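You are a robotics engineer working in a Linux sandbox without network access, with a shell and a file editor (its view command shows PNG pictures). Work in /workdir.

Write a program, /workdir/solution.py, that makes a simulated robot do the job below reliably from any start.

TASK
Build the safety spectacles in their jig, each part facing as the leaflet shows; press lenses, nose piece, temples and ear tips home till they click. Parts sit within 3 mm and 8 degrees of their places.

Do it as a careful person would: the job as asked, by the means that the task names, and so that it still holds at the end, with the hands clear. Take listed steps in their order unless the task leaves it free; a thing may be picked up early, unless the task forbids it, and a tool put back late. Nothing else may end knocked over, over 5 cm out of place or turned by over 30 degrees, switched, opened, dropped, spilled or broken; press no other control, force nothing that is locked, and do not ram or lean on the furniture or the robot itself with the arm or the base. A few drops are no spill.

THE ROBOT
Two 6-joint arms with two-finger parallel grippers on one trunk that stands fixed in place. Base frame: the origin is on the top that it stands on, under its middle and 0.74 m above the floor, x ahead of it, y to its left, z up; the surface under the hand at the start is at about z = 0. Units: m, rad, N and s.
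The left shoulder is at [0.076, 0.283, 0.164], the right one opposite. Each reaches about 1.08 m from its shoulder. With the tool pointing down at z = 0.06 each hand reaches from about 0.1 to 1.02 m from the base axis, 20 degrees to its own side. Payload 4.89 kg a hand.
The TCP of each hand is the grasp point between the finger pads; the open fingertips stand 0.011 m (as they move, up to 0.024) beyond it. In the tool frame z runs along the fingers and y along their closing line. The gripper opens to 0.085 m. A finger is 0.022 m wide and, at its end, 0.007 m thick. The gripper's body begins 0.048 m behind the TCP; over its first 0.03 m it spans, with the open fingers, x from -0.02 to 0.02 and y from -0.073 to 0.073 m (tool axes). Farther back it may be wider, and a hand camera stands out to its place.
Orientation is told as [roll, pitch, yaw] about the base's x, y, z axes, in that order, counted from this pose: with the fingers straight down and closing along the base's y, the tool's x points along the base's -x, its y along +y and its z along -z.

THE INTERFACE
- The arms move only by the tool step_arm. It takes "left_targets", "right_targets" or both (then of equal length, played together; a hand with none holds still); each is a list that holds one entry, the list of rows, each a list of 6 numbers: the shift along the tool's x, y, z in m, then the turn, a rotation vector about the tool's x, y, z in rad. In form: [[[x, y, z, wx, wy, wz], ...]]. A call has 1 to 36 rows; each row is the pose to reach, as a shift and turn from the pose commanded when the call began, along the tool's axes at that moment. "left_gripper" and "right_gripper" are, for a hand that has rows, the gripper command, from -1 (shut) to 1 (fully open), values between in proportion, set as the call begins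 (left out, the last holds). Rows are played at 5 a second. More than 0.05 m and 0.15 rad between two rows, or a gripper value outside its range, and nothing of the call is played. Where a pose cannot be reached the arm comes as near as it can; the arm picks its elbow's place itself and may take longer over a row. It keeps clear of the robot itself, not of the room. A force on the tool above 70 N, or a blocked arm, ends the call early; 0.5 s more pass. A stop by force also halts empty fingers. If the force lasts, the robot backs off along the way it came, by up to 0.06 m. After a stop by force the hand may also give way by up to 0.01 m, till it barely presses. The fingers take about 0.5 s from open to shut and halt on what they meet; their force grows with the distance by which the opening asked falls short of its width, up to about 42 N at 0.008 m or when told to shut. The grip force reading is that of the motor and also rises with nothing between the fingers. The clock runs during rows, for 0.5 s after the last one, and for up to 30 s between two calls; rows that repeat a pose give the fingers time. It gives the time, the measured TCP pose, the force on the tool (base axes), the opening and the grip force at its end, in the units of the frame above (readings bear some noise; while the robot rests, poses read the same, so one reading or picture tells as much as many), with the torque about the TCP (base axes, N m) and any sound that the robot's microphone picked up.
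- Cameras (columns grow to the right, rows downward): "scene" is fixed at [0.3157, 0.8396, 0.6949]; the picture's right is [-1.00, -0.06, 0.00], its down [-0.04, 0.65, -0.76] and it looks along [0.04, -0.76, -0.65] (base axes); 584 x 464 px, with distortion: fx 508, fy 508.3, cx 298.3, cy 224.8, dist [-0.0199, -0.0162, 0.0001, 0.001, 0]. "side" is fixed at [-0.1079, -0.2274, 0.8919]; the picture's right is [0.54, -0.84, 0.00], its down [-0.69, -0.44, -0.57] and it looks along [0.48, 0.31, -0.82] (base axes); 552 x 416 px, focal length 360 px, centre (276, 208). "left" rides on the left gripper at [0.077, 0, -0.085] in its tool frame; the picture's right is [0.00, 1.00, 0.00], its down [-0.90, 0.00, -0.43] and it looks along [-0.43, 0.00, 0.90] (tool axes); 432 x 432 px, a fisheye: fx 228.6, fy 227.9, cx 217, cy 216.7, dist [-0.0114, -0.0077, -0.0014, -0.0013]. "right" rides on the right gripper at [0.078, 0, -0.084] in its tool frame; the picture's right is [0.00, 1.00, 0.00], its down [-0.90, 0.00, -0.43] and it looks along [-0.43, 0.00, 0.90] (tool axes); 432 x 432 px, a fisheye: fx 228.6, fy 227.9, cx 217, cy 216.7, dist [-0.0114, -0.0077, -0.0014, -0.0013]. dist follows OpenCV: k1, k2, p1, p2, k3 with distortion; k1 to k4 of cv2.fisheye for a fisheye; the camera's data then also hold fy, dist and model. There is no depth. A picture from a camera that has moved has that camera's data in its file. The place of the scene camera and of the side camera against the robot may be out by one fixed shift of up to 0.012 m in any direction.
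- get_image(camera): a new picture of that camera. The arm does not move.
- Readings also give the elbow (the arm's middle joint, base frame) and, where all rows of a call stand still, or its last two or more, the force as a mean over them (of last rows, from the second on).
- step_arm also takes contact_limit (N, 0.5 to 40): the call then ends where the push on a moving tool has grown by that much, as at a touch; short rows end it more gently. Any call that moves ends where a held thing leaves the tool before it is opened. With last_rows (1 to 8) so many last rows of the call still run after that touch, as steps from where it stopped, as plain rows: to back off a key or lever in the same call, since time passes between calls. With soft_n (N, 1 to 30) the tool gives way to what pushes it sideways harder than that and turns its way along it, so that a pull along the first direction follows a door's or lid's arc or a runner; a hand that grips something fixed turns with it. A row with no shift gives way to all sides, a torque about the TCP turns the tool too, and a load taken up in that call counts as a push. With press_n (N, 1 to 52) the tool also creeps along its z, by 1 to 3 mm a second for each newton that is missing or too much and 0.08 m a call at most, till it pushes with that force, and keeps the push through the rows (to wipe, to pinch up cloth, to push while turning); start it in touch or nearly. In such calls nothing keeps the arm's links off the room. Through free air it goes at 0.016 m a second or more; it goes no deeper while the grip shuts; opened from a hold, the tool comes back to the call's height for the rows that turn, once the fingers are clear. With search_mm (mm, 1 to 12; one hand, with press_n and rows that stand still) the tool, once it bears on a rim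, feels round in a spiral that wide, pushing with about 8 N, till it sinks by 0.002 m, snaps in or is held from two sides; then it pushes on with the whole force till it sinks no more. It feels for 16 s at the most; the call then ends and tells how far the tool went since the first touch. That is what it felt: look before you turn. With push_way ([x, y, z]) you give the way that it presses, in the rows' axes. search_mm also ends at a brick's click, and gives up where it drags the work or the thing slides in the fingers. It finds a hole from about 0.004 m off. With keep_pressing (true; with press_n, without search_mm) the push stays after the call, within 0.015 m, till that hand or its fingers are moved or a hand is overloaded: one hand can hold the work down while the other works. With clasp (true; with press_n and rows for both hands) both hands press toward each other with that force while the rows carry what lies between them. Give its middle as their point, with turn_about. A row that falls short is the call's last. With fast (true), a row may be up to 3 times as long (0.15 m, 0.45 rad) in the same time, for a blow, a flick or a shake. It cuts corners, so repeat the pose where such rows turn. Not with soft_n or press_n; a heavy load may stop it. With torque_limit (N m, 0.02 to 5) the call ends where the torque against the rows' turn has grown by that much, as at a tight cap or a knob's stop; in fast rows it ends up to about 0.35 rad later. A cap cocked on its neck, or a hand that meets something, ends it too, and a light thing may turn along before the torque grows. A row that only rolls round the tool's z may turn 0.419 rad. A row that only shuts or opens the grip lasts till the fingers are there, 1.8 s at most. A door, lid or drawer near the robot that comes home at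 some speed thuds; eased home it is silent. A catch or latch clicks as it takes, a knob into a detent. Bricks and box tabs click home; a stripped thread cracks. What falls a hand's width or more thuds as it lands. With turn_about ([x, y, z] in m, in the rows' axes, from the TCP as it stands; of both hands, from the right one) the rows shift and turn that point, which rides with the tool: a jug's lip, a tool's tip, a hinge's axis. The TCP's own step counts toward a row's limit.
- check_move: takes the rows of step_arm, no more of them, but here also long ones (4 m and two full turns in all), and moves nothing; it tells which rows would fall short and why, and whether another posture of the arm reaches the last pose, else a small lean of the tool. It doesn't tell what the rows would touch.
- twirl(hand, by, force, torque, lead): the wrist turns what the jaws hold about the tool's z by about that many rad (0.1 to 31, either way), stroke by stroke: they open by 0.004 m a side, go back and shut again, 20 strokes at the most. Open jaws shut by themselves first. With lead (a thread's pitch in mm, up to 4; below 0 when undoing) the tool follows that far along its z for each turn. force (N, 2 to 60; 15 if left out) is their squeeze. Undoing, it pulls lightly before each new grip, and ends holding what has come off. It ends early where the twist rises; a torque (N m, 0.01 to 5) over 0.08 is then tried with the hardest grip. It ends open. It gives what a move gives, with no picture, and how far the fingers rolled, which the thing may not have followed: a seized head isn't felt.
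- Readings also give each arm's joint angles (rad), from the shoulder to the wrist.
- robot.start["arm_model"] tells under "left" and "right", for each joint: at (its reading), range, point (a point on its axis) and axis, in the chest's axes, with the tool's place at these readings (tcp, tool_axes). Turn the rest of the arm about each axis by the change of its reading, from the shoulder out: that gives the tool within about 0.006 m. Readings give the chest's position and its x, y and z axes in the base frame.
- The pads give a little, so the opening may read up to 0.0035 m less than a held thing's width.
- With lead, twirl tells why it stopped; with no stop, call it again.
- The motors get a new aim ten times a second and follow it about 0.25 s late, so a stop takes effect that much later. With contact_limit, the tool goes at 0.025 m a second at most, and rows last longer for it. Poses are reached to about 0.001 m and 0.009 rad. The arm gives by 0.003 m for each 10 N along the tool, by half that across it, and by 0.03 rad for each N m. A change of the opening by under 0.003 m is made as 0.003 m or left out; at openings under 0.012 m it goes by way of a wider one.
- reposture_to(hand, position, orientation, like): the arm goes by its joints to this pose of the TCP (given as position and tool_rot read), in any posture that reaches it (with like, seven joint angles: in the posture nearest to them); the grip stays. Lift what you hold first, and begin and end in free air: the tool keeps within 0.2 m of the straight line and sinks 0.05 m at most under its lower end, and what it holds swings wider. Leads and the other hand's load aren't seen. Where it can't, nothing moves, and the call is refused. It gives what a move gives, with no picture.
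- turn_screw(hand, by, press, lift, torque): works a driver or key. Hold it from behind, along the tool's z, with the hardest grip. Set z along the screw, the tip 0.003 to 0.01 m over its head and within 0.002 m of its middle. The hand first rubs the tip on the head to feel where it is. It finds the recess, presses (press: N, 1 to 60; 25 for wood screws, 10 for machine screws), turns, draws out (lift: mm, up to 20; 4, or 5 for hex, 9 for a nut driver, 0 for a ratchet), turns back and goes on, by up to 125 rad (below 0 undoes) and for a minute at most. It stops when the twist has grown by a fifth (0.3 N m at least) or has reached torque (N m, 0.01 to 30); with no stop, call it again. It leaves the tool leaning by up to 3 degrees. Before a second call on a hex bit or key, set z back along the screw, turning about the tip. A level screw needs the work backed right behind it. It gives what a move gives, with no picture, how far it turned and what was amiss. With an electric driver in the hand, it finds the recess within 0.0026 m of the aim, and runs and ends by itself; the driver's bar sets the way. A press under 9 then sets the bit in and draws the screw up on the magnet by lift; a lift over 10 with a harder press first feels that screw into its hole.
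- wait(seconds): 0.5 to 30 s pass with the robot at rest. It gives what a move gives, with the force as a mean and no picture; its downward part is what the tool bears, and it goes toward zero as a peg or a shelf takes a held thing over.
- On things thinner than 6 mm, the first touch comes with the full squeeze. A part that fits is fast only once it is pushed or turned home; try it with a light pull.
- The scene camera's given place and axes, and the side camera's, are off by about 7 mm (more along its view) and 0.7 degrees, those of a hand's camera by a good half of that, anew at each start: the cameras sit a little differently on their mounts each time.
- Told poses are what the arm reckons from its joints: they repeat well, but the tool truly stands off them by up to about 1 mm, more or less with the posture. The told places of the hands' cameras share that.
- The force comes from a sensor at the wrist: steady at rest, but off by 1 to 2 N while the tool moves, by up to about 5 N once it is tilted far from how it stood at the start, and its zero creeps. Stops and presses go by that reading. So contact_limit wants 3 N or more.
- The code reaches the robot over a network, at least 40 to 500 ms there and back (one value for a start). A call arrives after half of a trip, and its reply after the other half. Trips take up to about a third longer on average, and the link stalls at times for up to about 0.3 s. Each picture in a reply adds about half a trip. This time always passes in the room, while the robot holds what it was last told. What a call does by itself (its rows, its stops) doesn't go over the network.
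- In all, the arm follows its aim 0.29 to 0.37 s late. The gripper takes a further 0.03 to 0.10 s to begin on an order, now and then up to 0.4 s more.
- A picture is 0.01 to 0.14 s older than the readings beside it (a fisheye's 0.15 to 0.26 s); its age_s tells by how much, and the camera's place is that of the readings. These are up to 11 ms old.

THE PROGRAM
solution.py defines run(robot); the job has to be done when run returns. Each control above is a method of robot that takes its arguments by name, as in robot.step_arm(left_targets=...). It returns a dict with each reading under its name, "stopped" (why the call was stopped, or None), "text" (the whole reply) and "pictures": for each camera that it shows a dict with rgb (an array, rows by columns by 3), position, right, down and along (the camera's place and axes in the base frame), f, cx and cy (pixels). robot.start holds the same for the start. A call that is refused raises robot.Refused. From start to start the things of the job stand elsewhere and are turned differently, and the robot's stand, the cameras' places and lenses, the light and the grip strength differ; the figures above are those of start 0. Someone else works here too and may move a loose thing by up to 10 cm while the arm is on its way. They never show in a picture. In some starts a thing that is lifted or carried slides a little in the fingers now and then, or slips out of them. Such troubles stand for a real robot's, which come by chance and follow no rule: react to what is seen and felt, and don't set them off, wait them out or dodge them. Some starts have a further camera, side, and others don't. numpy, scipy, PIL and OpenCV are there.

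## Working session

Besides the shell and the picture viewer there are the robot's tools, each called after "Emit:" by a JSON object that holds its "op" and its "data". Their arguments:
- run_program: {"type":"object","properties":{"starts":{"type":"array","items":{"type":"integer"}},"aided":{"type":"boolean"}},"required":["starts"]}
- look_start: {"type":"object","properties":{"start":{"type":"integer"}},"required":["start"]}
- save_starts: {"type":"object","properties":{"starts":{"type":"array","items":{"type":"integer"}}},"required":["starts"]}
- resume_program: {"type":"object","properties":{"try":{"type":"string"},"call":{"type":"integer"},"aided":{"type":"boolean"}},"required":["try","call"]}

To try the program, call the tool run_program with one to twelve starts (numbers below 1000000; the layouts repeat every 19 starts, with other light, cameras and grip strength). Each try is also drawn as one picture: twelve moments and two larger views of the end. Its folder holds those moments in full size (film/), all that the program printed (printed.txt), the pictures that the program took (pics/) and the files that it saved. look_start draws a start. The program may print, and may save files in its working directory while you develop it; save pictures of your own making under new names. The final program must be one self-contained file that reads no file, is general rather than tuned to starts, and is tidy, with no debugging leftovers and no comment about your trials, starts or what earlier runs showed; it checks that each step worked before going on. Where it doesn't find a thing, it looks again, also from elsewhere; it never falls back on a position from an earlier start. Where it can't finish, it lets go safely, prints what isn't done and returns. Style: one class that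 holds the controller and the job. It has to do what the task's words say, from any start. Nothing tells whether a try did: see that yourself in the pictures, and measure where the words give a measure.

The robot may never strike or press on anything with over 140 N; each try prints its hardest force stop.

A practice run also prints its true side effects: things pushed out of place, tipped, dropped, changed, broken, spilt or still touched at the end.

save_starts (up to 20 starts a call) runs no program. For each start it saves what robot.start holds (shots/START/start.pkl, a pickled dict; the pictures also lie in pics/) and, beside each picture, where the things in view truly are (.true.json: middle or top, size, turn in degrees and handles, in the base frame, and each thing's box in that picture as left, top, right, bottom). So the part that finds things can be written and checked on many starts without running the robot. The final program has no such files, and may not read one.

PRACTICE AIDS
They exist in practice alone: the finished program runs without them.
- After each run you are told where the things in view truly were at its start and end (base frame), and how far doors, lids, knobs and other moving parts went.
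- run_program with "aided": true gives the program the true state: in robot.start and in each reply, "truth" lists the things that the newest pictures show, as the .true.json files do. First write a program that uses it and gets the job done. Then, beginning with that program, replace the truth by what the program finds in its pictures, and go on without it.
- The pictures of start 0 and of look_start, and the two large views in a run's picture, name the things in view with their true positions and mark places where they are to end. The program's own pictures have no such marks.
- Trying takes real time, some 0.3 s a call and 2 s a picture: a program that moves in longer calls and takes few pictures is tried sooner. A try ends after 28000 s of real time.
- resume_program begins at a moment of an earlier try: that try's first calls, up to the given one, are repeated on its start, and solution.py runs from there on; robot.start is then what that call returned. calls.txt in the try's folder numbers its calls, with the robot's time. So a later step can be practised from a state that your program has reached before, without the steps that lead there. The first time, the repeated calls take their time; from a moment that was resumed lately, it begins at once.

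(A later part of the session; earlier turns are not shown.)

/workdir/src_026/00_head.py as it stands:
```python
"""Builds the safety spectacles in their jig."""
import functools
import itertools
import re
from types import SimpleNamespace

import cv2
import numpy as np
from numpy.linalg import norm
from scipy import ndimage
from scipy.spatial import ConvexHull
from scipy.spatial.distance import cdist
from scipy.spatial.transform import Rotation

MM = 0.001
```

```bash
cd /workdir; cat src/00_head.py src/10_geometry.py src/15_shapes.py
```

```text
"""Builds the safety spectacles in their jig."""
import collections
import functools
import itertools
import re
from types import SimpleNamespace

import cv2
import numpy as np
from numpy.linalg import norm
from scipy import ndimage
from scipy.spatial import ConvexHull
from scipy.spatial.distance import cdist
from scipy.spatial.transform import Rotation

MM = 0.001


# ---------------------------------------------------------------- poses

def pose(place=(0.0, 0.0, 0.0), axes=None):
    """A 4 x 4 pose from a place and a rotation matrix."""
    T = np.eye(4)
    T[:3, 3] = place
    if axes is not None:
        T[:3, :3] = axes
    return T


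def shift(x=0.0, y=0.0, z=0.0):
    return pose((x, y, z))


def turn(axis, degrees):
    return pose(axes=Rotation.from_euler(axis, degrees, degrees=True).as_matrix())


def twist(step):
    """The pose of a shift and a rotation vector, given as six numbers."""
    return pose(step[:3], cv2.Rodrigues(np.array(step[3:], float))[0])


def untwist(T):
    return np.concatenate([T[:3, 3], Rotation.from_matrix(T[:3, :3]).as_rotvec()])


def nudge(T, step):
    """T shifted, and turned about its own origin, along the outer axes."""
    return pose(T[:3, 3] + step[:3], twist(step)[:3, :3] @ T[:3, :3])


def between(A, B):
    """The six numbers that nudge A onto B."""
    return untwist(pose(B[:3, 3] - A[:3, 3], B[:3, :3] @ A[:3, :3].T))


def inverse(T):
    return pose(-T[:3, :3].T @ T[:3, 3], T[:3, :3].T)


def apply(T, points):
    return np.asarray(points) @ T[:3, :3].T + T[:3, 3]


def gap(A, B):
    """Distance in m and angle in degrees between two poses."""
    step = between(A, B)
    return norm(step[:3]), np.degrees(norm(step[3:]))


def tilt(T):
    """Degrees between a pose's z axis and the vertical."""
    return np.degrees(np.arccos(np.clip(T[2, 2], -1, 1)))


def heading(T):
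    return np.degrees(np.arctan2(T[1, 0], T[0, 0]))


# ---------------------------------------------------------------- the things, as convex pieces
# All share the frame's axes: x along the frame, y toward its brow, z up. Sizes are given in mm.

def block(x0, x1, y0, y1, z0, z1):
    return np.array(list(itertools.product((x0, x1), (y0, y1), (z0, z1)))) * MM


def oval(half_x, half_y, z, fullness):
    angle = (np.arange(32) + 0.5) * np.pi / 16
    x, y = (np.sign(v) * np.abs(v) ** 0.8 for v in (np.cos(angle), np.sin(angle)))
    radius = (np.abs(x) ** fullness + np.abs(y) ** fullness) ** (-1 / fullness)
    return np.column_stack([half_x * radius * x, half_y * radius * y, np.full(32, z)]) * MM


def section(half_x, y0, y1, z0, z1, bevel=0.0):
    """A cut through a rod, from its edge at (y0, z0) to that at (y1, z1)."""
    corners = ((bevel, 0), (0, 0.15), (0, 0.85), (bevel, 1)) if bevel else ((0, 0), (0, 1))
    return MM * np.array([(side * (half_x - cut), y0 + (y1 - y0) * at, z0 + (z1 - z0) * at)
                          for side in (-1, 1) for cut, at in corners])


def rod(*sections):
    return [np.concatenate(pair) for pair in zip(sections, sections[1:])]


def frame_shape():
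    pieces = [block(-8.5, 8.5, 2.8, 15.2, 0, 5.6)]
    rim = np.stack([oval(27.8, 20.55, 0, 3.47), oval(27.8, 20.55, 5.0, 3.47),
                    oval(23.0, 15.55, 1.5, 3.65), oval(23.0, 15.55, 0, 3.65)], axis=1)
    for side in (-1, 1):
        pieces += [np.concatenate([rim[k], rim[k - 1]]) + [side * 0.033, 0, 0] for k in range(32)]
        pieces += [block(side * 61.5, side * 71.5, 1, 17, 0, 7.5), block(side * 58, side * 63, 1, 14.2, 0, 5)]
    return pieces


def nose_wing(side):
    return np.concatenate([block(side * 2.4, side * 6.2, -5, -5, 0.2, 9.6),
                           block(side * 6.3, side * 9.5, -21.7, -21.7, 0.3, 10.0)])


SHIELD_WING = ((-7.6, 0), (-30.7, 0), (-28.7, 15.7), (-19.5, 30.3), (-10.1, 34.7), (-7.6, 34.0))
SHAPES = {
    "frame": frame_shape(),
    "lens": [np.concatenate([oval(24.1, 16.7, 0, 3.7), oval(24.35, 16.9, 7.4, 3.7)])],
    "nose piece": [block(-5.9, 5.9, -5, 5, 0, 9.6), block(-1.9, 1.9, -2.9, 2.9, -4.9, 0),
                   nose_wing(-1), nose_wing(1)],
    "temple": rod(section(2.3, -5.5, 5.5, 0, 0), section(2.2, -5.4, 5.5, 30, 30),
                  section(1.85, -0.5, 5.5, 88, 88), section(1.85, -0.4, 5.5, 115, 115)),
    "side shield": [block(-4.55, 4.55, -7.7, 7.7, 0, 24),
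                    MM * np.array([(x, y, z) for x in (-1.15, 1.15) for y, z in SHIELD_WING])],
    "ear tip": rod(section(4.5, -6, 6, 0, 0, 1.5), section(4.5, -6, 6, 15, 15, 1.5),
                   section(4.1, -7.2, 2.6, 22.9, 25.9, 1.5), section(4.1, -13.9, -6.5, 33.7, 38.7, 1.5),
                   section(3.3, -18.7, -12.8, 42, 43, 1.5)),
    "holder": [block(-85, 85, -70, 70, 0, 12)] + [
        piece for y in (-34, 38) for piece in (block(-66, -54, y - 9, y + 9, 12, 30),
                                               block(-2, 2, y - 5, y + 5, 12, 30))],
    "lens rest": [block(-85, 85, -70, 70, 0, 12), block(-61, -29, 16, 46, 12, 21),
                  block(29, 61, 16, 46, 12, 21)],
    "jig": [block(-99, 99, -44, 44, 0, 8), block(-81, 81, -32, 32, 8, 26), block(-79, 79, -26, 26, 26, 31)],
}
SHAPES["leaflet"] = [block(-210, 210, 0, 40, 0, 298)]
SOCKETS = {kind: [shift(x, y, 0.012) for y in (-0.034, 0.038)] for kind, x in (("temple", -0.06), ("ear tip", 0.06))}
PATIENCE = 14
JIG_HEIGHT = 0.026
TABLE = ((-0.02, -0.58), (0.66, 0.66))
COLOURS = {"frame": "blue", "lens": "amber", "nose piece": "orange", "temple": "striped",
           "side shield": "smoke", "ear tip": "orange", "holder": "solid", "lens rest": "solid"}
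# How cool the mat, cream, bare metal and grey look at the mat's brightness and for each step brighter,
# and which of them the pieces of the fixtures show.
COOLNESS = ((-0.025, 0.03), (-0.135, 0.15), (0.0, 0.04), (0.04, 0.025))
SURFACES = {"jig": (2, 2, 1), "holder": (1, 1, 1, 1, 1), "lens rest": (3, 3, 3)}
# How each part can rest, the way in which it is built in coming first.
ON_A_SIDE = [np.eye(4), turn("y", 90), turn("y", -90)]
RESTS = {"lens": [np.eye(4), turn("x", 180), turn("x", 90), turn("x", -90)],
         "nose piece": [turn("x", 15), turn("x", 180), turn("x", -90),
                        turn("y", 90) @ turn("z", -8), turn("y", -90) @ turn("z", 8), np.eye(4)],
         "temple": ON_A_SIDE, "side shield": ON_A_SIDE, "ear tip": ON_A_SIDE}
# Coarser stand-ins, for keeping clear of things.
BULK = dict(SHAPES, frame=[block(-61, 61, -20.5, 20.5, 0, 5.5), block(-71.5, -61.5, 1, 17, 0, 7.5),
                           block(61.5, 71.5, 1, 17, 0, 7.5)],
            lens=[block(-24.3, 24.3, -11, 11, 0, 7.5), block(-21.5, 21.5, -15, 15, 0, 7.5),
                  block(-16, 16, -16.9, 16.9, 0, 7.5)])
# Where the pads may grip: closing axis, spot, width, ideal depth of the spot behind the fingertips,
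# and whether the part can be built in from that grip.
HOLDS = {"lens": [("y", (0, 0, 5.5), 33.8, 3, True), ("x", (0, 0, 5.5), 48.7, 3, True)],
         "nose piece": [("x", (0, 2.5, 7), 11.8, 2.5, True), ("y", (0, -8, 5), 26.7, 3, False),
                        ("x", (0, -19, 5), 19, 4, False)],
         "temple": [("x", (0, 2.5, 85), 3.8, 15, True), ("y", (0, 2.5, 100), 5.9, 3, True),
                    ("y", (0, 0, 17), 10.9, 3, False), ("y", (0, 1, 58), 9, 3, False)],
         "side shield": [("x", (0, 0, 14), 9.1, 5, True), ("x", (0, -20, 13), 2.3, 5, True),
                         ("y", (0, 0, 15), 15.4, 3, False), ("z", (0, 3, 12), 24, 3, False)],
         "ear tip": [("x", (0, 0, 12), 9, 5, True), ("y", (0, 0, 8), 12, 3, True)]}
CLOSING = {"x": turn("z", 90), "y": np.eye(4), "z": turn("x", 90)}
# How far over the table the fingertips stop by a part that lies on it: just over it, or over a shield's wing.
FLOORS = {"side shield": (0.0007, 0.0061)}
# The leaflet's steps in their order: the part and its seat in the frame's axes.
STEPS = [(kind, shift(side * x * MM, y * MM, z * MM)) for kind, x, y, z in (
    ("lens", 33, 0, 1.5), ("nose piece", 0, 9, 5.6), ("temple", 66.5, 9, 7.5),
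    ("side shield", 66.5, 9, 7.5), ("ear tip", 66.5, 11.6, 108.6)) for side in ((-1, 1) if x else (0,))]
# The height above its seat at which a part meets the rim, and that at which it waits to be pressed.
RIM = {"lens": 0.004, "nose piece": 0.005, "temple": 0.0065, "side shield": 0.115, "ear tip": 0.014}
CATCH = {"lens": 0.001, "nose piece": 0.001, "temple": 0.0012, "side shield": 0.0, "ear tip": 0.0102}
INSIDE = {"lens": 0.0033, "nose piece": 0.0044, "temple": 0.0037, "side shield": 0.106, "ear tip": 0.0126}
# Where to try for the mouth of a seat, in mm across and along the pads' closing line.
PECKS = ((0, 0), (1.4, 0), (-1.4, 0), (0, 1.2), (0, -1.2), (0, 0), (2.8, 0), (-2.8, 0),
         (1.4, 1.2), (-1.4, -1.2), (1.4, -1.2), (-1.4, 1.2), (4.2, 0), (-4.2, 0), (0, 2.4), (0, -2.4))
APPROACH = {"lens": 0.03, "nose piece": 0.035, "temple": 0.07, "side shield": 0.045, "ear tip": 0.05}
# How far a part can slide down between the pads and still be held.
SAG = {"lens": 0.0, "nose piece": 0.0, "temple": 0.025, "side shield": 0.0, "ear tip": 0.0}
TALLEST = {"lens": 0.08, "nose piece": 0.08, "temple": 0.16, "side shield": 0.19, "ear tip": 0.2}
STANDING = ("lens", "nose piece", "side shield")
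AKIN = {"amber": ("amber",), "orange": ("orange", "striped"), "striped": ("striped", "blue", "orange"),
        "smoke": ("smoke",)}
```

```bash
cd /workdir; cat src/20_arm.py
```

```text
# ---------------------------------------------------------------- arm and hand

HANDS = ("left", "right")
OTHER = {"left": "right", "right": "left"}
DOWN = pose(axes=np.diag([-1.0, 1.0, -1.0]))
WIDEST = 0.085
SPARE = 0.007
CAMERA = np.array([0.0775, 0.0, -0.0845])


def hand_pose(place, yaw=0.0, lean=0.0):
    """A tool pose with the fingers down; a positive lean lowers the camera's side."""
    return pose(place) @ turn("z", yaw) @ turn("y", -lean) @ DOWN


def finger_reach(opening):
    """How far the fingertips stand beyond the TCP: they swing on an arc as they shut."""
    return np.sqrt(0.05715 ** 2 - (opening / 2 - 0.0053) ** 2) - 0.0328


def arm_build(model, chest):
    """The lengths and joint ranges of an arm, from the robot's description of it."""
    point, axis = np.array(model["point"]), np.array(model["axis"])
    side = np.sign(axis[0][2])
    across = side * axis[1]
    tool_z = np.array(model["tool_axes"])[2]
    wrist = point[6] + tool_z * ((point[5] - point[6]) @ tool_z)
    return SimpleNamespace(
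        base=point[0] + chest, side=side, ranges=np.array(model["range"])[[0, 1, 3, 4, 5, 6]],
        upper=norm(np.cross(point[3] - point[1], across)), fore=norm(np.cross(point[4] - point[3], across)),
        shoulder=(point[1] - point[0]) @ across, offset=(point[5] - point[0]) @ across,
        wrist=norm(wrist - point[5]), hand=norm(model["tcp"] - wrist))


def wrist_axes(arm, place, tool_z):
    """The wrist's place, the arm's bearing, its sideways axis and the middle wrist axis."""
    wrist = place - arm.hand * tool_z
    x, y = (wrist - arm.base)[:2]
    bearing = np.arctan2(y, x) - arm.side * np.arcsin(min(1.0, arm.offset / np.hypot(x, y)))
    across = np.array([-np.sin(bearing), np.cos(bearing), 0.0])
    middle = np.cross(tool_z, across)
    return wrist, bearing, across, middle / (norm(middle) + 1e-9)


def posture(arm, T):
    """The elbow-up posture at a tool pose: joints, their room to the limits, links as capsules."""
    tool_z = T[:3, 2]
    wrist, bearing, across, middle = wrist_axes(arm, T[:3, 3], tool_z)
    ahead, inward = np.array([across[1], -across[0], 0.0]), arm.side * across
    knuckle = wrist - arm.wrist * middle
    out, up = (knuckle - arm.base) @ ahead, (knuckle - arm.base)[2]
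    bend = np.arccos(np.clip((out ** 2 + up ** 2 - arm.upper ** 2 - arm.fore ** 2)
                             / (2 * arm.upper * arm.fore), -1, 1))
    lift = np.arctan2(out, up) - np.arctan2(arm.fore * np.sin(bend), arm.upper + arm.fore * np.cos(bend))
    joints = np.array([
        arm.side * bearing, lift, bend, lift + bend + np.arctan2(middle[2], middle @ ahead),
        np.arccos(np.clip(tool_z @ inward, -1, 1)), np.arctan2(T[:3, 1] @ middle, -T[:3, 0] @ middle)])
    room = min((joints - arm.ranges[:, 0]).min(), (arm.ranges[:, 1] - joints).min(),
               bend - 0.35, np.sin(joints[4]) - 0.3, 4 * ((wrist - arm.base) @ ahead - 0.08))
    elbow = arm.base + arm.upper * (np.sin(lift) * ahead + [0.0, 0.0, np.cos(lift)])
    forearm_end = knuckle - arm.offset * inward
    links = [(arm.base * [1, 1, 0], arm.base, 0.07),
             (arm.base, arm.base + (arm.shoulder + 0.02) * inward, 0.064),
             (arm.base + arm.shoulder * inward, elbow + arm.shoulder * inward, 0.052),
             (elbow, elbow + (arm.shoulder + 0.02) * inward, 0.064),
             (elbow, forearm_end, 0.044),
             (forearm_end - 0.025 * inward, knuckle, 0.044),
             (knuckle - 0.025 * middle, wrist, 0.044),
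             (wrist - 0.025 * tool_z, T[:3, 3] - 0.105 * tool_z, 0.044)]
    return SimpleNamespace(joints=joints, room=room, links=links)


def straight(A, B, stride=0.045):
    """Poses from A to B, a row apart, the last being B."""
    step = between(A, B)
    count = max(1, int(np.ceil(max(norm(step[:3]) / stride, norm(step[3:]) / 0.14))))
    return [nudge(A, step * k / count) for k in range(1, count + 1)]


def swing(arm, A, B):
    """Like straight, but the hand turns the way round that its last joint allows."""
    rolls = [posture(arm, T).joints[5] for T in (A, B)]
    count = max(len(straight(A, B)), int(abs(rolls[1] - rolls[0]) / 0.14))
    while True:
        way = [A]
        for share in np.arange(1, count + 1) / count:
            blend = A + share * (B - A)
            tool_z = blend[:3, 2] / norm(blend[:3, 2])
            middle = wrist_axes(arm, blend[:3, 3], tool_z)[3]
            unrolled = pose(blend[:3, 3], np.array([-middle, np.cross(middle, tool_z), tool_z]).T)
            way.append(unrolled @ turn("z", np.degrees(rolls[0] + share * (rolls[1] - rolls[0]))))
        rows = [T for before, after in zip(way, way[1:]) for T in straight(before, after)]
        if len(rows) == count or count > 60:
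            return rows
        count += 1 + count // 8


def filled(x, y, z, step, radius):
    """Balls (x, y, z, radius) that fill a box given by its three ranges in mm."""
    axes = [np.linspace(low + radius, high - radius, int(np.ceil((high - low - 2 * radius) / step)) + 1)
            for low, high in (x, y, z)]
    return np.array([(*place, radius) for place in itertools.product(*axes)]) * MM


# A finger, measured from the middle of its tip's inner edge, and what stays still on the hand.
FINGER = np.concatenate([filled((-11, 11), (0, 7), (-10, 0), 3, 0.5),
                         filled((-11, 11), (0, 7), (-38, -8), 4, 3.4),
                         filled((-8, 8), (5, 13.5), (-40, -6), 4, 4),
                         filled((-14, 14), (0, 32), (-58, -39), 7, 7)])
PALM = np.concatenate([filled((-20, 20), (-44, 44), (-105, -49), 12, 12),
                       filled((-16, 16), (-70, 70), (-78, -52), 12, 12),
                       filled((67, 102), (-19, 19), (-119, -82), 9, 9),
                       filled((36, 76), (-10, 10), (-128, -102), 10, 9)])


@functools.lru_cache(maxsize=500)
def finger_balls(opening):
    """Balls that fill both fingers at an opening, in the tool's axes."""
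    finger = FINGER + [0, opening / 2, finger_reach(opening), 0]
    knuckle = np.linspace([0, opening / 2 + 0.022, finger_reach(opening) - 0.05, 0.017],
                          [0, 0.057, -0.066, 0.017], 5)
    half = np.concatenate([finger, knuckle])
    return np.concatenate([half, half * [1, -1, 1, 1]])


def finger_blocks(opening):
    """The two fingers' ends as blocks, a little wider than they are."""
    half, tip = opening / 2 / MM + 0.3, finger_reach(opening) / MM
    return [block(-12, 12, side * half, side * (half + thick), tip - 45, tip - short)
            for side in (-1, 1) for thick, short in ((7.5, -0.7), (14, 5))]


def hand_balls(opening):
    return np.concatenate([finger_balls(opening), PALM])


def link_balls(links):
    return np.concatenate([np.linspace([*a, r], [*b, r], int(norm(b - a) / 0.025) + 2) for a, b, r in links])


def specks(points):
    """Points as balls of no size."""
    return np.pad(points, ((0, 0), (0, 1)))


def carry(T, balls):
    return np.column_stack([apply(T, balls[:, :3]), balls[:, 3]])


def solids(T, shape):
    """The boxes round a shape's pieces at the pose T, each as its pose and half sizes."""
    return [(T @ pose((piece.min(0) + piece.max(0)) / 2), (piece.max(0) - piece.min(0)) / 2) for piece in shape]


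def packed(boxes):
    """Boxes as arrays: poses, half sizes and half extents along the base's axes."""
    poses, half = (np.array(column) for column in zip(*boxes))
    return poses, half, (np.abs(poses[:, :3, :3]) @ half[..., None])[..., 0]


def clearance(balls, pack):
    """The least distance between balls and packed boxes, up to 0.04; below zero where they overlap."""
    poses, half, extent = pack
    low, high = (balls[:, :3] - balls[:, 3:]).min(0) - 0.04, (balls[:, :3] + balls[:, 3:]).max(0) + 0.04
    near = ((poses[:, :3, 3] + extent > low) & (poses[:, :3, 3] - extent < high)).all(1)
    out = np.abs((balls[:, :3] - poses[near, None, :3, 3]) @ poses[near, :3, :3]) - half[near, None]
    return (norm(np.maximum(out, 0), axis=2) + np.minimum(out.max(2), 0) - balls[:, 3]).min(initial=0.04)


def apart(some, others):
    """The least distance between two sets of balls, up to 0.07."""
    low, high = some[:, :3].min(0) - 0.12, some[:, :3].max(0) + 0.12
    others = others[((others[:, :3] + others[:, 3:] > low) & (others[:, :3] - others[:, 3:] < high)).all(1)]
    return ((cdist(some[:, :3], others[:, :3]) - some[:, 3:]).min(0) - others[:, 3]).min(initial=0.07)


POLE = solids(shift(-0.005, 0, 0.1) @ turn("y", -12), [block(-18, 18, -18, 18, 0, 700)])
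POLE_PACK = packed(POLE)
TRUNK = POLE + solids(np.eye(4), [block(-44, 44, -44, 44, 0, 75), block(-100, 70, -28, 28, 75, 104)])
TRUNK_BALLS = link_balls([(np.array(a), np.array(b), radius) for a, b, radius in (
    ((0, 0, 0), (0, 0, 0.04), 0.05), ((-0.07, 0, 0.085), (0.045, 0, 0.085), 0.033),
    ((0, 0, 0.1), (-0.13, 0, 0.7), 0.022))])
PARKED = {"left": hand_pose((0.47, 0.4, 0.42)), "right": hand_pose((0.47, -0.4, 0.42))}
# Raised and turned inward, an arm has its shoulder out of the way of what lies by its foot.
TUCKED = {"left": hand_pose((0.3, 0.1, 0.55)), "right": hand_pose((0.3, -0.1, 0.55))}


# ---------------------------------------------------------------- grips

@functools.cache
def skin(kind):
    """Points spread over and through a part."""
    pieces = []
    for piece in SHAPES[kind]:
        corners = piece[::3] if len(piece) > 16 else piece
        steps = int(np.ptp(piece, axis=0).max() / 0.002) + 2
        pieces.append(np.linspace(corners[:, None], corners[None], steps).reshape(-1, 3))
    points = np.concatenate(pieces)
    return points[np.unique(np.rint(points / 0.0015), axis=0, return_index=True)[1]]


def fingertip_poses(kind, axis, spot, ideal):
    """Poses of the fingertips round a spot on a part, and the way up for those that stand just over the table."""
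    for angle, side in itertools.product(range(-180, 180, 15), (0, -3, 3, -5.5, 5.5, -8, 8)):
        aimed = pose(np.array(spot) * MM) @ CLOSING[axis] @ hand_pose((0, 0, 0), 0, angle) @ shift(side * MM)
        for depth in {ideal, 1.5, 3, 0.5 * ideal + 3}:
            yield angle, aimed @ shift(z=depth * MM), np.zeros(3)
        for rest, floor in itertools.product(RESTS[kind][kind not in STANDING:], FLOORS.get(kind, (0.0007,))):
            up = rest[2, :3]
            if abs(up @ aimed[:3, 1]) < 0.2 and up @ aimed[:3, 2] < -0.4:
                corner = (apply(aimed, [(-0.011, 0, 0), (0.011, 0, 0)]) @ up).min()
                yield angle, shift(*up * ((skin(kind) @ up).min() + floor - corner)) @ aimed, up


@functools.cache
def grips(kind):
    """The ways to hold a part, each with the tool's pose in the part's axes, the width and a cost."""
    points, found = skin(kind), []
    for rank, (axis, spot, width, ideal, builds) in enumerate(HOLDS[kind]):
        for angle, tips, up in fingertip_poses(kind, axis, spot, ideal):
            x, y, z = apply(inverse(tips), points).T
            held, firm = (y[(np.abs(x) < 0.011 - edge) & (z < -edge) & (z > -0.06)] for edge in (0, 0.0014))
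            if len(firm) and all(abs(np.ptp(some) - width * MM) < 0.0016 for some in (held, firm)):
                tool = tips @ shift(0, (held.min() + held.max()) / 2, -finger_reach(np.ptp(held)))
                side, _, behind = apply(inverse(tips), np.array(spot) * MM) / MM
                cost = 0.5 * rank + abs(behind + ideal) / ideal + (side / 8) ** 2 + 2 * (1 - len(firm) / len(held)) ** 2
                found.append(SimpleNamespace(tool=tool, width=round(np.ptp(held), 4), builds=builds, cost=cost,
                                             group=(rank, angle), up=up))
    return found


def roomy(kind, T, options, pack):
    """Those of the grips whose fingers have room round a part at T, shut and a little open."""
    steepest = 65 if kind in STANDING else 95
    return [grip for grip in options if 180 - tilt(T @ grip.tool) < steepest and all(
        clearance(carry(T @ grip.tool, finger_balls(grip.width + spare)), pack) > 0.0006 for spare in (0, SPARE))]


def wide_enough(kind, T, grip, spare):
    """An opening at which the fingers pass straight up and down by a part at T."""
    opening, up = grip.width + spare, (T @ grip.tool)[2, :3]
    x, y, z = (apply(inverse(grip.tool), skin(kind)) - np.arange(0, 0.05, 0.004)[:, None, None] * up).T
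    met = (np.abs(x) < 0.011) & (np.abs(y) > opening / 2 - 0.001) & (z < finger_reach(opening))
    return min(grip.width + 5 * SPARE, WIDEST) if met.any() else opening


def centred(tool, planned, width):
    """A tool's pose in a part's axes, once the closing pads have squared the part up between them."""
    T, pad = inverse(tool), shift(z=finger_reach(width) - 0.004)
    square = twist([0, 0, 0, *np.cross((T @ planned)[:3, 1], (0, 1, 0))])
    T = pad @ square @ inverse(pad) @ T
    return inverse(shift(y=-(T @ planned @ pad)[1, 3]) @ T)
```

```bash
cd /workdir; cat src/30_vision.py
```

```text
# ---------------------------------------------------------------- pictures

def ramp(value, zero, one):
    return np.clip((value - zero) / (one - zero), 0, 1).astype(np.float32)


def colour_maps(rgb):
    """How well each pixel fits each colour of the job, with the green mat as the reference."""
    red, green, blue = np.log(cv2.GaussianBlur(rgb, (0, 0), 0.5) + 4).transpose(2, 0, 1)
    mat = (green - red > 0.4) & (green - blue > 0.05) & (green > 3.5)
    level = np.median(green)
    if mat.sum() > 2000:
        level = np.median(green[mat])
        red = red - np.clip(np.median((red - green)[mat]) + 0.68, -0.08, 0.08)
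        blue = blue - np.clip(np.median((blue - green)[mat]) + 0.18, -0.08, 0.08)
    redder, greener = red - green - 0.45 * (green - blue), green - (red + blue) / 2
    maps = {"blue": ramp(blue - np.maximum(red, green), 0.12, 0.32),
            "orange": ramp(red - green, 0.15, 0.38) * ramp(redder, -0.15, 0.0),
            "amber": ramp(green - blue, 0.4, 0.8) * ramp(red - green, -0.15, 0.0) * ramp(redder, 0.1, -0.05),
            "solid": np.maximum(ramp(greener, 0.33, 0.2), ramp(red - green, -0.4, -0.25)),
            "cool": cv2.medianBlur(cv2.GaussianBlur(1.3 * blue - 0.3 * red - green, (0, 0), 0.6), 3),
            "green": cv2.GaussianBlur(greener, (0, 0), 0.6), "light": green - level}
    maps["deep amber"] = maps["amber"] * ramp(green - blue, 0.6, 1.6)
    maps["striped"] = np.minimum(maps["blue"] + maps["orange"], 1)
    # In shadow a thin blue rod is only a dark line, and in glare it is pale.
    line = cv2.morphologyEx(maps["light"], cv2.MORPH_BLACKHAT, np.ones((7, 7), np.uint8))
    pale = ramp(maps["cool"], 0.04, 0.2)
    maps["faint"] = np.maximum(maps["striped"], 0.55 * np.maximum(ramp(line, 0.25, 0.6), pale))
    return {name: image.astype(np.float16) for name, image in maps.items()}


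def pixels(view, points):
    """Where points, given in a hand camera's own axes, show in its fisheye picture."""
    radius = np.hypot(points[..., 0], points[..., 1]) + 1e-12
    angle = np.arctan2(radius, points[..., 2])
    a2, k = np.minimum(angle * angle, 1.7), view.dist
    bent = angle * (1 + a2 * (k[0] + a2 * (k[1] + a2 * (k[2] + a2 * k[3]))))
    return points[..., :2] * (bent / radius)[..., None] * view.focal + view.centre


def sample(image, uv):
    """The image's values at the pixels uv; zero outside it."""
    flat = uv.reshape(-1, 2).astype(np.float32)
    grid = np.concatenate([flat, np.zeros((256 - len(flat) % 256, 2), np.float32)])
    values = cv2.remap(np.asarray(image, np.float32), grid.reshape(-1, 256, 2), None, cv2.INTER_LINEAR)
    return values.reshape(len(grid), -1)[:len(flat)].reshape(uv.shape[:-1] + image.shape[2:])


def outline(view, shape, T, spacing=2.0):
    """Points on the outline of a shape whose pose in the camera's axes is T.

    Gives for each point the two corners it lies between, its share of the way, and the outward
    direction in the picture.
    """
    corners = apply(T, np.concatenate(shape))
    sight = corners.mean(0) / norm(corners.mean(0))
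    right = np.cross([0.0, 1.0, 0.0], sight)
    right /= norm(right)
    depth = np.maximum(corners @ sight, 0.35 * norm(corners, axis=1))
    fine = 2.0
    flat = corners @ np.array([right, np.cross(sight, right)]).T / depth[:, None]
    flat = ((flat - flat.min(0)) * view.focal[0] * fine + 8).astype(np.float32)
    filled = np.zeros(flat.max(0).astype(int)[::-1] + 9, np.uint8)
    first, second, count = [], [], 0
    for piece in shape:
        hull = cv2.convexHull(flat[count:count + len(piece)], returnPoints=False)[:, 0] + count
        cv2.fillConvexPoly(filled, (flat[hull] * 16).astype(np.int32), 1, shift=4)
        first.append(hull)
        second.append(np.roll(hull, -1))
        count += len(piece)
    first, second = np.concatenate(first), np.concatenate(second)
    sides = flat[second] - flat[first]
    lengths = norm(sides, axis=1) + 1e-9
    ends = np.cumsum(lengths)
    at = np.arange(0.5 * spacing * fine, ends[-1] - 1e-3, spacing * fine)
    side = np.searchsorted(ends, at)
    share = (1 - (ends[side] - at) / lengths[side])[:, None]
    first, second = first[side], second[side]
    outward = sides[side][:, ::-1] * [1, -1] / lengths[side, None]
    beyond = np.rint(flat[first] + share * sides[side] + 1.5 * fine * outward).astype(int)
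    free = filled[beyond[:, 1], beyond[:, 0]] == 0
    first, second, share = first[free], second[free], share[free]
    way = corners[second] - corners[first]
    points = corners[first] + share * way
    tangent = pixels(view, points + 1e-3 * way) - pixels(view, points)
    return first, second, share, tangent[:, ::-1] * [1, -1] / (norm(tangent, axis=1)[:, None] + 1e-15)


def find_edges(view, likeness, uv, outward, reach):
    """How far along outward from uv a coloured area ends, in pixels, and how clearly (0 to 1)."""
    steps = np.arange(-reach - 3, reach + 3.01, 0.5)
    line = uv[:, None] + steps[None, :, None] * outward[:, None]
    total = np.cumsum(sample(likeness, line), axis=1)
    middle = np.arange(6, len(steps) - 6)
    drop = (total[:, middle - 1] - total[:, middle - 6] - total[:, middle + 5] + total[:, middle]) / 5
    best = np.argmax(drop * (1 - 0.4 * (steps[middle] / reach) ** 2), axis=1)
    offset, clear = steps[middle][best], drop[np.arange(len(uv)), best]
    near = np.arange(-2.25, 2.3, 0.5)
    for _ in range(2):
        line = uv[:, None] + (offset[:, None] + near)[..., None] * outward[:, None]
        colour = sample(view.rgb, line)
        inner, outer = colour[:, :2].mean(1), colour[:, -2:].mean(1)
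        contrast = ((inner - outer) ** 2).sum(1)
        cover = ((colour - outer[:, None]) * (inner - outer)[:, None]).sum(2) / (contrast[:, None] + 1e-6)
        offset = offset + np.clip(0.5 * cover[:, 1:-1].sum(1) - 2.0, -1, 1) * contrast / (contrast + 60)
    seen = sample(view.open, line).min(1) > 0.99
    return offset, np.clip(2.5 * clear - 0.4, 0, 1) * contrast / (contrast + 100) * seen, seen


def hidden(eye, points, boxes):
    """Which of the points have one of the boxes between them and the eye."""
    behind = np.zeros(len(points), bool)
    if not boxes or not len(points):
        return behind
    poses, half, extent = packed(boxes)
    low, high = np.minimum(points.min(0), eye), np.maximum(points.max(0), eye)
    near = ((poses[:, :3, 3] + extent > low) & (poses[:, :3, 3] - extent < high)).all(1)
    way = (points - eye).T.astype(np.float32)
    short = 1 - 0.002 / norm(way, axis=0)
    for T, size in zip(poses[near], half[near]):
        start, pace = (eye - T[:3, 3]) @ T[:3, :3], 1 / (T[:3, :3].T.astype(np.float32) @ way + 1e-9)
        middle, span = -start.astype(np.float32)[:, None] * pace, size.astype(np.float32)[:, None] * np.abs(pace)
        enter, leave = (middle - span).max(0), (middle + span).min(0)
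        behind |= (enter < leave) & (leave > 0) & (enter < short)
    return behind


def freedom(T, spread, about=None):
    """The ways in which the pose T may be off, a column each.

    The spread is three mm and three degrees, along and round the axes of the pose about.
    """
    about = pose(T[:3, 3]) if about is None else about
    axes = about[:3, :3]
    ways = np.block([[axes, np.cross(axes.T, T[:3, 3] - about[:3, 3]).T], [np.zeros((3, 3)), axes]])
    return ways * np.concatenate([np.array(spread[:3]) * MM, np.radians(spread[3:])])


def edge_terms(view, camera, shape, colour, T, boxes, reach):
    """For each visible point of an outline: how it moves with the thing and with the camera,
    how far off the edge in the picture is, and how clear that edge is."""
    local = inverse(camera) @ T
    facing = local[:3, 2] @ local[:3, 3] / norm(local[:3, 3])
    if colour == "amber" and abs(facing) > 0.75:
        # Seen at a glancing angle, the wall of a lens is pale: only its nearer face shows.
        shape, colour = [np.split(shape[0], 2)[int(facing < 0)] * (0.983, 0.976, 1)], "deep amber"
    corners = np.concatenate(shape)
    first, second, share, outward = outline(view, shape, local)
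    points = apply(local, corners[first] + share * (corners[second] - corners[first]))
    uv, placed = pixels(view, points), apply(camera, points)
    offset, weight, seen = find_edges(view, view.maps["faint" if colour == "striped" else colour], uv, outward, reach)
    seen &= ~hidden(camera[:3, 3], placed, boxes)
    slope = np.column_stack([((pixels(view, points + step) - uv) * outward).sum(1) / 1e-5
                             for step in 1e-5 * np.eye(3)])
    outer = slope @ camera[:3, :3].T
    return np.column_stack([outer, np.cross(placed - T[:3, 3], outer), -slope, -np.cross(points, slope),
                            offset, weight])[seen]


def fit(shape, colour, T, views, ways, boxes=(), reaches=(6, 4, 2, 2), mount_spread=0.0):
    """Moves a shape in the given ways till its outline lies on the colour's edges in all views.

    With mount_spread, the camera's seat on the hand is found as well. The support is the share of
    the visible outline that has an edge under it, and count the number of its points.
    """
    start, moved = T, np.zeros(12)
    ways = np.block([[ways, np.zeros((6, 6))], [np.zeros((6, 6)), np.eye(6) * mount_spread]])
    for reach in reaches:
        mount = twist((ways @ moved)[6:])
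        terms = np.concatenate([edge_terms(view, view.camera @ mount, shape, colour, T, boxes, reach)
                                for view in views])
        slopes, offset, clear = terms[:, :12] @ ways, terms[:, 12], terms[:, 13]
        step = np.zeros(12)
        for scale in (0.6, 0.4, 0.25, 0.25, 0.25):
            weight = clear / (1 + ((slopes @ step - offset) / (scale * reach)) ** 2)
            normal = slopes.T @ (slopes * weight[:, None]) + np.eye(12)
            step = np.linalg.solve(normal, slopes.T @ (weight * offset) - moved)
        moved = moved + step
        T = nudge(start, (ways @ moved)[:6])
    support = (np.minimum(2 * clear, 1) * ramp(np.abs(slopes @ step - offset), 1.5, 0.5)).sum()
    return SimpleNamespace(pose=T, mount=twist((ways @ moved)[6:]), count=len(terms),
                           support=support / max(len(terms), 12))


def project(view, points):
    return pixels(view, apply(inverse(view.camera), points))


def sight_lines(view, uv):
    """The directions, in the camera's own axes, in which the pixels uv look."""
    flat = (uv - view.centre) / view.focal
    bent = norm(flat, axis=-1, keepdims=True) + 1e-12
    angle, k = bent, view.dist
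    for _ in range(3):
        angle = bent / (1 + sum(k[n] * angle ** (2 * n + 2) for n in range(4)))
    return np.concatenate([flat / bent * np.sin(angle), np.cos(angle)], axis=-1)


def silhouette(view, shape, T):
    """The pixels that a shape covers."""
    image = np.zeros(view.open.shape, np.uint8)
    local = inverse(view.camera) @ T
    for piece in shape:
        points = apply(local, piece)
        if np.ptp(piece, axis=0).max() > 0.08:
            points = np.linspace(points[:, None], points[None], 9).reshape(-1, 3)
            points = points[points[:, 2] > 0.3 * norm(points, axis=1)]
            if len(points) < 3:
                continue
        cv2.fillConvexPoly(image, cv2.convexHull(np.rint(pixels(view, points) * 16).astype(np.int32)), 1, shift=4)
    return image


def lattice(low, high, step):
    axes = (np.arange(a, b + 1e-9, step).astype(np.float32) for a, b in zip(low, high))
    return np.stack(np.meshgrid(*axes, indexing="ij", copy=False), -1)


def votes(views, colour, points, boxes=(), radius=0.0005):
    """The mean fit of a colour within a radius of points, over the views that show them, and their number."""
    total = 0
    for view in views:
        width = 1 + int(np.ceil(2 * radius * view.focal[0] / view.camera[2, 3]))
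        image = cv2.dilate(view.maps[colour] * view.open, np.ones((width, width), np.uint8))
        vote = sample(np.dstack([image * view.open, view.open]), project(view, points))
        total = total + (vote * ~hidden(view.camera[:3, 3], points, boxes)[:, None] if boxes else vote)
    return total[..., 0] / (total[..., 1] + 1e-6), total[..., 1]


def match_flat(views, colour, height, patches, yaws, taken=()):
    """The best place on the table for a pattern of (x0, x1, y0, y1 in mm, weight) patches."""
    step = 0.003
    points = lattice((*TABLE[0], height), (*TABLE[1], height), step)[:, :, 0]
    share, count = votes(views, colour, points, radius=0)
    field = ((2 * share - 1) * np.minimum(count, 1)).astype(np.float32)
    for T, half in taken:
        field[(np.abs(apply(inverse(T), points))[..., :2] < half[:2] + 0.004).all(-1)] = -0.3
    size = np.ceil(max(np.hypot(*np.abs(patch[:4]).reshape(2, 2).max(1)) for patch in patches) * MM / step) * step
    around = lattice((-size, -size, 0), (size, size, 0), step)[:, :, 0]
    best = (-np.inf, None)
    for yaw in yaws:
        x, y = np.moveaxis(apply(turn("z", -yaw), around)[..., :2] / MM, -1, 0)
        pattern = np.zeros(x.shape, np.float32)
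        for x0, x1, y0, y1, weight in patches:
            pattern[(x0 <= x) & (x <= x1) & (y0 <= y) & (y <= y1)] = weight
        score = cv2.filter2D(field, -1, pattern / np.abs(pattern).sum(), borderType=cv2.BORDER_CONSTANT)
        if score.max() > best[0]:
            best = score.max(), pose(points.reshape(-1, 3)[score.argmax()] * [1, 1, 0]) @ turn("z", yaw)
    return best


def make_view(picture, balls):
    """A picture with its camera's data; balls fill the robot as it stood."""
    left, _, right = np.linalg.svd(np.array([picture[axis] for axis in ("right", "down", "along")], float).T)
    return SimpleNamespace(
        rgb=picture["rgb"], maps=colour_maps(np.asarray(picture["rgb"], np.float32)), balls=balls,
        told=pose(picture["position"], left @ right),
        focal=np.array([picture["f"], picture["fy"]]), centre=np.array([picture["cx"], picture["cy"]]),
        dist=np.array(picture["dist"]))


def seat_view(view, mount):
    """Gives a view its true place and marks the pixels that the robot leaves open."""
    view.camera = view.told @ mount
    mask = np.zeros(view.rgb.shape[:2], np.uint8)
    cv2.circle(mask, tuple(np.rint(view.centre).astype(int)), int(1.02 * view.focal[0]), 1, -1)
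    centres = apply(inverse(view.camera), view.balls[:, :3])
    distance, radius = norm(centres, axis=1), view.balls[:, 3]
    shown = (distance > radius + 0.02) & (centres[:, 2] > 0.2 * distance)
    sizes = 1.1 * view.focal[0] * np.arcsin(radius[shown] / distance[shown]) + 1.5
    for (u, v), size in zip(16 * pixels(view, centres[shown]), 16 * sizes):
        cv2.circle(mask, (int(u), int(v)), int(size), 0, -1, shift=4)
    view.open = mask.astype(np.float32)
    return view


def in_jig(T):
    """The frame's pose T, laid level at the jig's height."""
    return shift(T[0, 3], T[1, 3], JIG_HEIGHT) @ turn("z", heading(T))


def find_frame(views):
    """The frame's pose: of the places that look like it, that whose outline fits the most views."""
    rims = [(-80, 80, -30, 30, -0.3), (-71, 71, -21, 21, 1), (-55, -11, -14, 14, -0.5), (11, 55, -14, 14, -0.5),
            (-7, 7, -21, 1, -0.5), (-72, -62, -21, 0, -0.5), (62, 72, -21, 0, -0.5)]
    taken, fits = [], []
    for _ in range(3):
        rough = in_jig(match_flat(views, "blue", 0.03, rims, range(-180, 180, 6), taken)[1])
        taken += solids(rough, BULK["frame"][:1])
        fits += [fit(SHAPES["frame"], "blue", T, views, freedom(T, (20, 20, 10, 0, 0, 5)), (), (8, 5, 3))
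                 for T in (rough, rough @ turn("z", 180))]
    return in_jig(max(fits, key=lambda found: found.support * found.count).pose)


def find_leaflet(views):
    edge = [(-240, 240, -18, 30, -1), (-210, 210, 0, 30, 1)]
    return match_flat(views, "solid", 0.0, edge, range(-130, -49, 3))[1] @ turn("x", -27)


def find_plate(views, taken):
    return match_flat(views, "solid", 0.011, [(-100, 100, -85, 85, -2), (-85, 85, -70, 70, 1)],
                      range(0, 180, 4), taken)


def cover(view, things, margin):
    """The pixels that things cover, and those up to margin pixels from them."""
    image = np.zeros(view.open.shape, np.uint8)
    for thing in things:
        image |= silhouette(view, SHAPES[thing.kind], thing.pose)
    return grown(image, margin)


def grown(image, margin):
    return cv2.dilate(image, np.ones((2 * margin + 1,) * 2, np.uint8))


def shade_view(view, plates):
    """Adds the colour of the smoked shields: cooler than whatever surface lies behind them, and not bright."""
    cool, green, light = (view.maps[name].astype(np.float32) for name in ("cool", "green", "light"))
    behind = np.zeros(cool.shape, np.uint8)
    for plate in sorted(plates, key=lambda plate: -norm((plate.pose - view.camera)[:3, 3])):
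        for piece, surface in zip(SHAPES[plate.kind], SURFACES[plate.kind]):
            behind[silhouette(view, [piece], plate.pose) > 0] = surface
    excess = np.ones_like(cool)
    for surface, (usual, slope) in enumerate(COOLNESS):
        over, own = cool - usual - slope * light, (behind == surface).astype(np.uint8)
        if (own * view.open).sum() > 1500:
            over -= np.clip(np.median(over[own * view.open > 0]), -0.03, 0.03)
        possible = grown(own, 2) | (green > 0.15) * (surface == 0)
        excess = np.where(possible, np.minimum(excess, over), excess)
    smoke = (ramp(excess - 0.3 * np.maximum(green - 0.25, 0), 0.025, 0.06) * ramp(light - excess, 0.45, 0.25)
             * ramp(grown(cool, 2), 0.5, 0.3))
    closed = cv2.morphologyEx(smoke, cv2.MORPH_CLOSE, cv2.getStructuringElement(cv2.MORPH_ELLIPSE, (21, 21)))
    view.maps["smoke"] = np.where((light > 0.3) & (green < 0.15) & (behind == 0), closed, smoke)


def without(view, colour, explained, blanked):
    """A copy of a view in which explained things have lost a colour and blanked ones don't count."""
    copy = SimpleNamespace(**vars(view))
    copy.maps = view.maps | {colour: view.maps[colour] * (1 - cover(view, explained, 2))}
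    copy.open = view.open * (1 - cover(view, blanked, 3))
    return copy


def within(points, boxes, margin):
    inside = np.zeros(len(points), bool)
    for T, half in boxes:
        inside |= (np.abs(apply(inverse(T), points)) < half + margin).all(1)
    return inside


def lumps(views, colour, low, high, step, boxes):
    """The groups of points in space that have a colour in the views and lie outside the boxes."""
    grid = lattice(low, np.add(high, step), step)
    points = grid.reshape(-1, 3)
    rough = votes(views, colour, grid[::3, ::3, ::3] + step, radius=2 * step)[0] > 0.3
    likely = np.flatnonzero(rough[np.ix_(*(np.arange(size) // 3 for size in grid.shape[:3]))])
    likely = likely[votes(views, colour, points[likely])[0] > 0.3]
    likely = likely[~within(points[likely], boxes, 0.002)]
    share, count = votes(views, colour, points[likely], boxes)
    filled = np.zeros(len(points), bool)
    filled[likely] = share * count > np.maximum(0.65 * count, min(1.4, 0.65 * len(views)))
    labels = ndimage.label(filled.reshape(grid.shape[:3]), np.ones((3, 3, 3)))[0].ravel()[filled]
    points, sizes = points[filled].astype(float), np.bincount(labels, minlength=1)[1:]
    return [points[labels == label] for label in np.argsort(-sizes)[:80] + 1 if sizes[label - 1] * step ** 3 > 1.5e-7]


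def patch(view, colour, lump, step, boxes):
    """The pixels of a colour that belong to a lump, and those near it in which it could be seen."""
    uv = np.rint(project(view, lump)).astype(int)
    uv = uv[((uv >= 0) & (uv < view.open.shape[::-1])).all(1)]
    near = np.zeros(view.open.shape, np.uint8)
    near[uv[:, 1], uv[:, 0]] = 1
    distance = norm(lump.mean(0) - view.camera[:3, 3])
    away = cv2.distanceTransform(1 - near, cv2.DIST_L2, 3) * distance / view.focal[0]
    shown = (away < 0.03) & (view.open > 0)
    lines = sight_lines(view, np.argwhere(shown)[:, ::-1]) @ view.camera[:3, :3].T
    stop = np.minimum(distance, (view.camera[2, 3] - np.percentile(lump[:, 2], 30)) / np.maximum(-lines[:, 2], 0.05))
    shown[shown] = ~hidden(view.camera[:3, 3], view.camera[:3, 3] + lines * stop[:, None], boxes)
    return view.maps[colour] * (away < 1.6 * step) * shown, shown


def grazing_planes(view, area, shown):
    """Planes through the camera that touch a patch of pixels from all sides, as (normal, offset)."""
    labels = ndimage.label(area > 0.5)[0]
    sizes = np.bincount(labels[labels > 0], minlength=1)
    uv = np.argwhere((sizes > 0.15 * sizes.max())[labels])[:, ::-1]
    if len(uv) < 8:
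        return np.zeros((0, 4))
    lines = sight_lines(view, uv) @ view.camera[:3, :3].T
    sight, *across = np.linalg.svd(lines.mean(0)[None])[2]
    sight = sight * np.sign(sight @ lines[0])
    angle = np.arange(20) * np.pi / 10
    sides = np.column_stack([np.cos(angle), np.sin(angle)]) @ across
    extent = lines @ sides.T / (lines @ sight)[:, None]
    normals = sides - (extent.max(0) + 0.3 / view.focal[0])[:, None] * sight
    u, v = uv[extent.argmax(0)].T
    normals = normals[cv2.erode(shown.astype(np.uint8), np.ones((5, 5), np.uint8))[v, u] > 0]
    return np.column_stack([normals, normals @ view.camera[:3, 3]])


def wedge_in(corners, planes, turns):
    """For each rotation, the place at which the corners touch the planes best, and the misfit."""
    normals = planes[:, :3]
    wanted = planes[:, 3] - np.concatenate([(normals @ some @ corners.T).max(2)
                                            for some in np.array_split(turns, len(turns) // 500 + 1)])
    solve = np.linalg.pinv(normals).T
    places = wanted @ solve
    for _ in range(3):
        places += np.clip(wanted - places @ normals.T, -0.0015, 0.0015) @ solve
    return places, np.log1p(((wanted - places @ normals.T) / 0.0015) ** 2).mean(1)


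def likely_poses(kind, planes):
    """Distinct poses in which a part fits between grazing planes: resting ones, then any."""
    corners = np.concatenate(SHAPES[kind])
    corners = corners[ConvexHull(corners).vertices]
    random = np.random.default_rng(0)
    resting = np.array([(turn("z", yaw) @ rest)[:3, :3] for rest in RESTS[kind] for yaw in range(0, 360, 5)])
    free = Rotation.random(3000, random_state=random).as_matrix()
    for spread in (0.1, 0.04):
        best = free[np.argsort(wedge_in(corners, planes, free)[1])[:150]]
        free = Rotation.from_rotvec(random.normal(0, spread, (1500, 3))).as_matrix() @ np.repeat(best, 10, 0)
    found = []
    for turns in (resting, free):
        places, misfit = wedge_in(corners, planes, turns)
        for _ in range(5):
            best = misfit.argmin()
            found.append(pose(places[best], turns[best]))
            misfit[np.einsum("nij,ij->n", turns, turns[best]) > 2.75] = np.inf
    return found


def overlap(shape, T, views, patches):
    """The share that a shape's pixels and a lump's pixels have in common."""
    both = either = 1e-6
    for view, (area, shown) in zip(views, patches):
        covered = area[(silhouette(view, shape, T) > 0) & shown]
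        scale = norm(T[:3, 3] - view.camera[:3, 3])
        both += scale * covered.sum()
        either += scale * (len(covered) + area.sum() - covered.sum())
    return both / either


def rest_angle(kind, T):
    """Degrees from the nearest of a part's resting poses, and that pose's index."""
    angles = np.degrees(np.arccos(np.clip([rest[2, :3] @ T[2, :3] for rest in RESTS[kind]], -1, 1)))
    return angles.min(), angles.argmin()


def centre(kind, T):
    corners = np.concatenate(SHAPES[kind])
    return apply(T, (corners.min(0) + corners.max(0)) / 2)


def distinct(kind, found):
    """Scored poses of a part, best first, without those that lie on a better one."""
    found = sorted(found, key=lambda one: -one[0])
    return [(score, T) for rank, (score, T) in enumerate(found)
            if all(norm(centre(kind, T) - centre(kind, better)) > 0.012 for _, better in found[:rank])]


def recognise(kind, lump, step, views, boxes, stands):
    """The pose of a part that explains a lump best, with a score from 0 to 1.

    Stands are poses in which a fixture could be holding it, each with a bonus to its score.
    """
    shape, colour = SHAPES[kind], COLOURS[kind]
    patches = [patch(view, colour, lump, step, boxes) for view in views]
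    planes = np.concatenate([grazing_planes(view, *one) for view, one in zip(views, patches)])
    if len(planes) < 16 or np.linalg.svd(planes[:, :3])[1][-1] < 0.3:
        return 0.0, None
    areas = np.array([area.sum() for area, _ in patches])
    best = [views[index] for index in np.argsort(-areas)[:8] if areas[index] > 8]

    def merit(T):
        sunk = ramp(-apply(T, np.concatenate(shape))[:, 2].min(), 0.003, 0.01)
        angle, rest = rest_angle(kind, T)
        return overlap(shape, T, views, patches) + (0.04 if rest else 0.08) * ramp(angle, 20, 5) - 0.3 * sunk

    guesses = [(T, (2, 2, 0.5, 0.5, 0.5, 1), bonus) for T, bonus in stands
               if norm(centre(kind, T) - lump.mean(0)) < 0.03]
    guesses += [(T, (3, 3, 3, 6, 6, 6), 0.0) for T in sorted(likely_poses(kind, planes), key=merit)[-4:]]
    results = []
    for T, spread, bonus in guesses:
        found = fit(shape, colour, T, best, freedom(T, spread, pose(centre(kind, T))), boxes, (4, 3, 2))
        results.append((0.6 * merit(found.pose) + 0.4 * found.support + bonus, found.pose))
    return max(results, key=lambda result: result[0])


def find_sleeve(views, T, boxes):
    """A score and a pose for a shield on the temple at T, from the stretch in which the temple's blue is hidden."""
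    heights = np.arange(0, 116) * MM
    axis = np.column_stack([0 * heights, np.interp(heights, (0.03, 0.088), (-0.001, 0.0025)), heights])
    share, count = votes(views, "blue", apply(T, axis), boxes)
    covered = np.where(count > 0.5, 1 - 2 * share, 0)
    scores = [covered[low + 2:low + 18].mean() - covered[low + 26:low + 36].mean() - 0.004 * low for low in range(80)]
    return max(scores) / 2, T @ shift(z=heights[np.argmax(scores)])


def creaminess(views, T):
    """How bright and warm the top of a plate at T is, against the mat."""
    points = apply(T, lattice((-0.07, -0.06, 0.012), (0.07, 0.06, 0.012), 0.01).reshape(-1, 3))
    return np.median(np.concatenate([
        sample(view.maps["light"] - 3 * view.maps["cool"], uv)[sample(view.open, uv) > 0.9]
        for view in views for uv in [project(view, points)]]))


def find_clutter(views):
    """Boxes round whatever is left standing on the mat in the views."""
    grid = lattice((*TABLE[0], 0.008), (*TABLE[1], 0.2), 0.012)
    share, count = votes(views, "solid", grid, radius=0)
    filled = np.cumprod((share > 0.8) & (count > 1.5), axis=2).sum(2)
    boxes = []
    for i, j in itertools.product(range(0, filled.shape[0], 3), range(0, filled.shape[1], 3)):
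        tile = filled[i:i + 3, j:j + 3]
        if (tile > 0).sum() > 1:
            cells = grid[i:i + 3, j:j + 3, 0][tile > 0]
            low, high = cells.min(0) - 0.008, cells.max(0) + (0.008, 0.008, 0.012 * tile.max())
            boxes.append((pose((low + high) / 2), (high - low) / 2))
    return boxes
```

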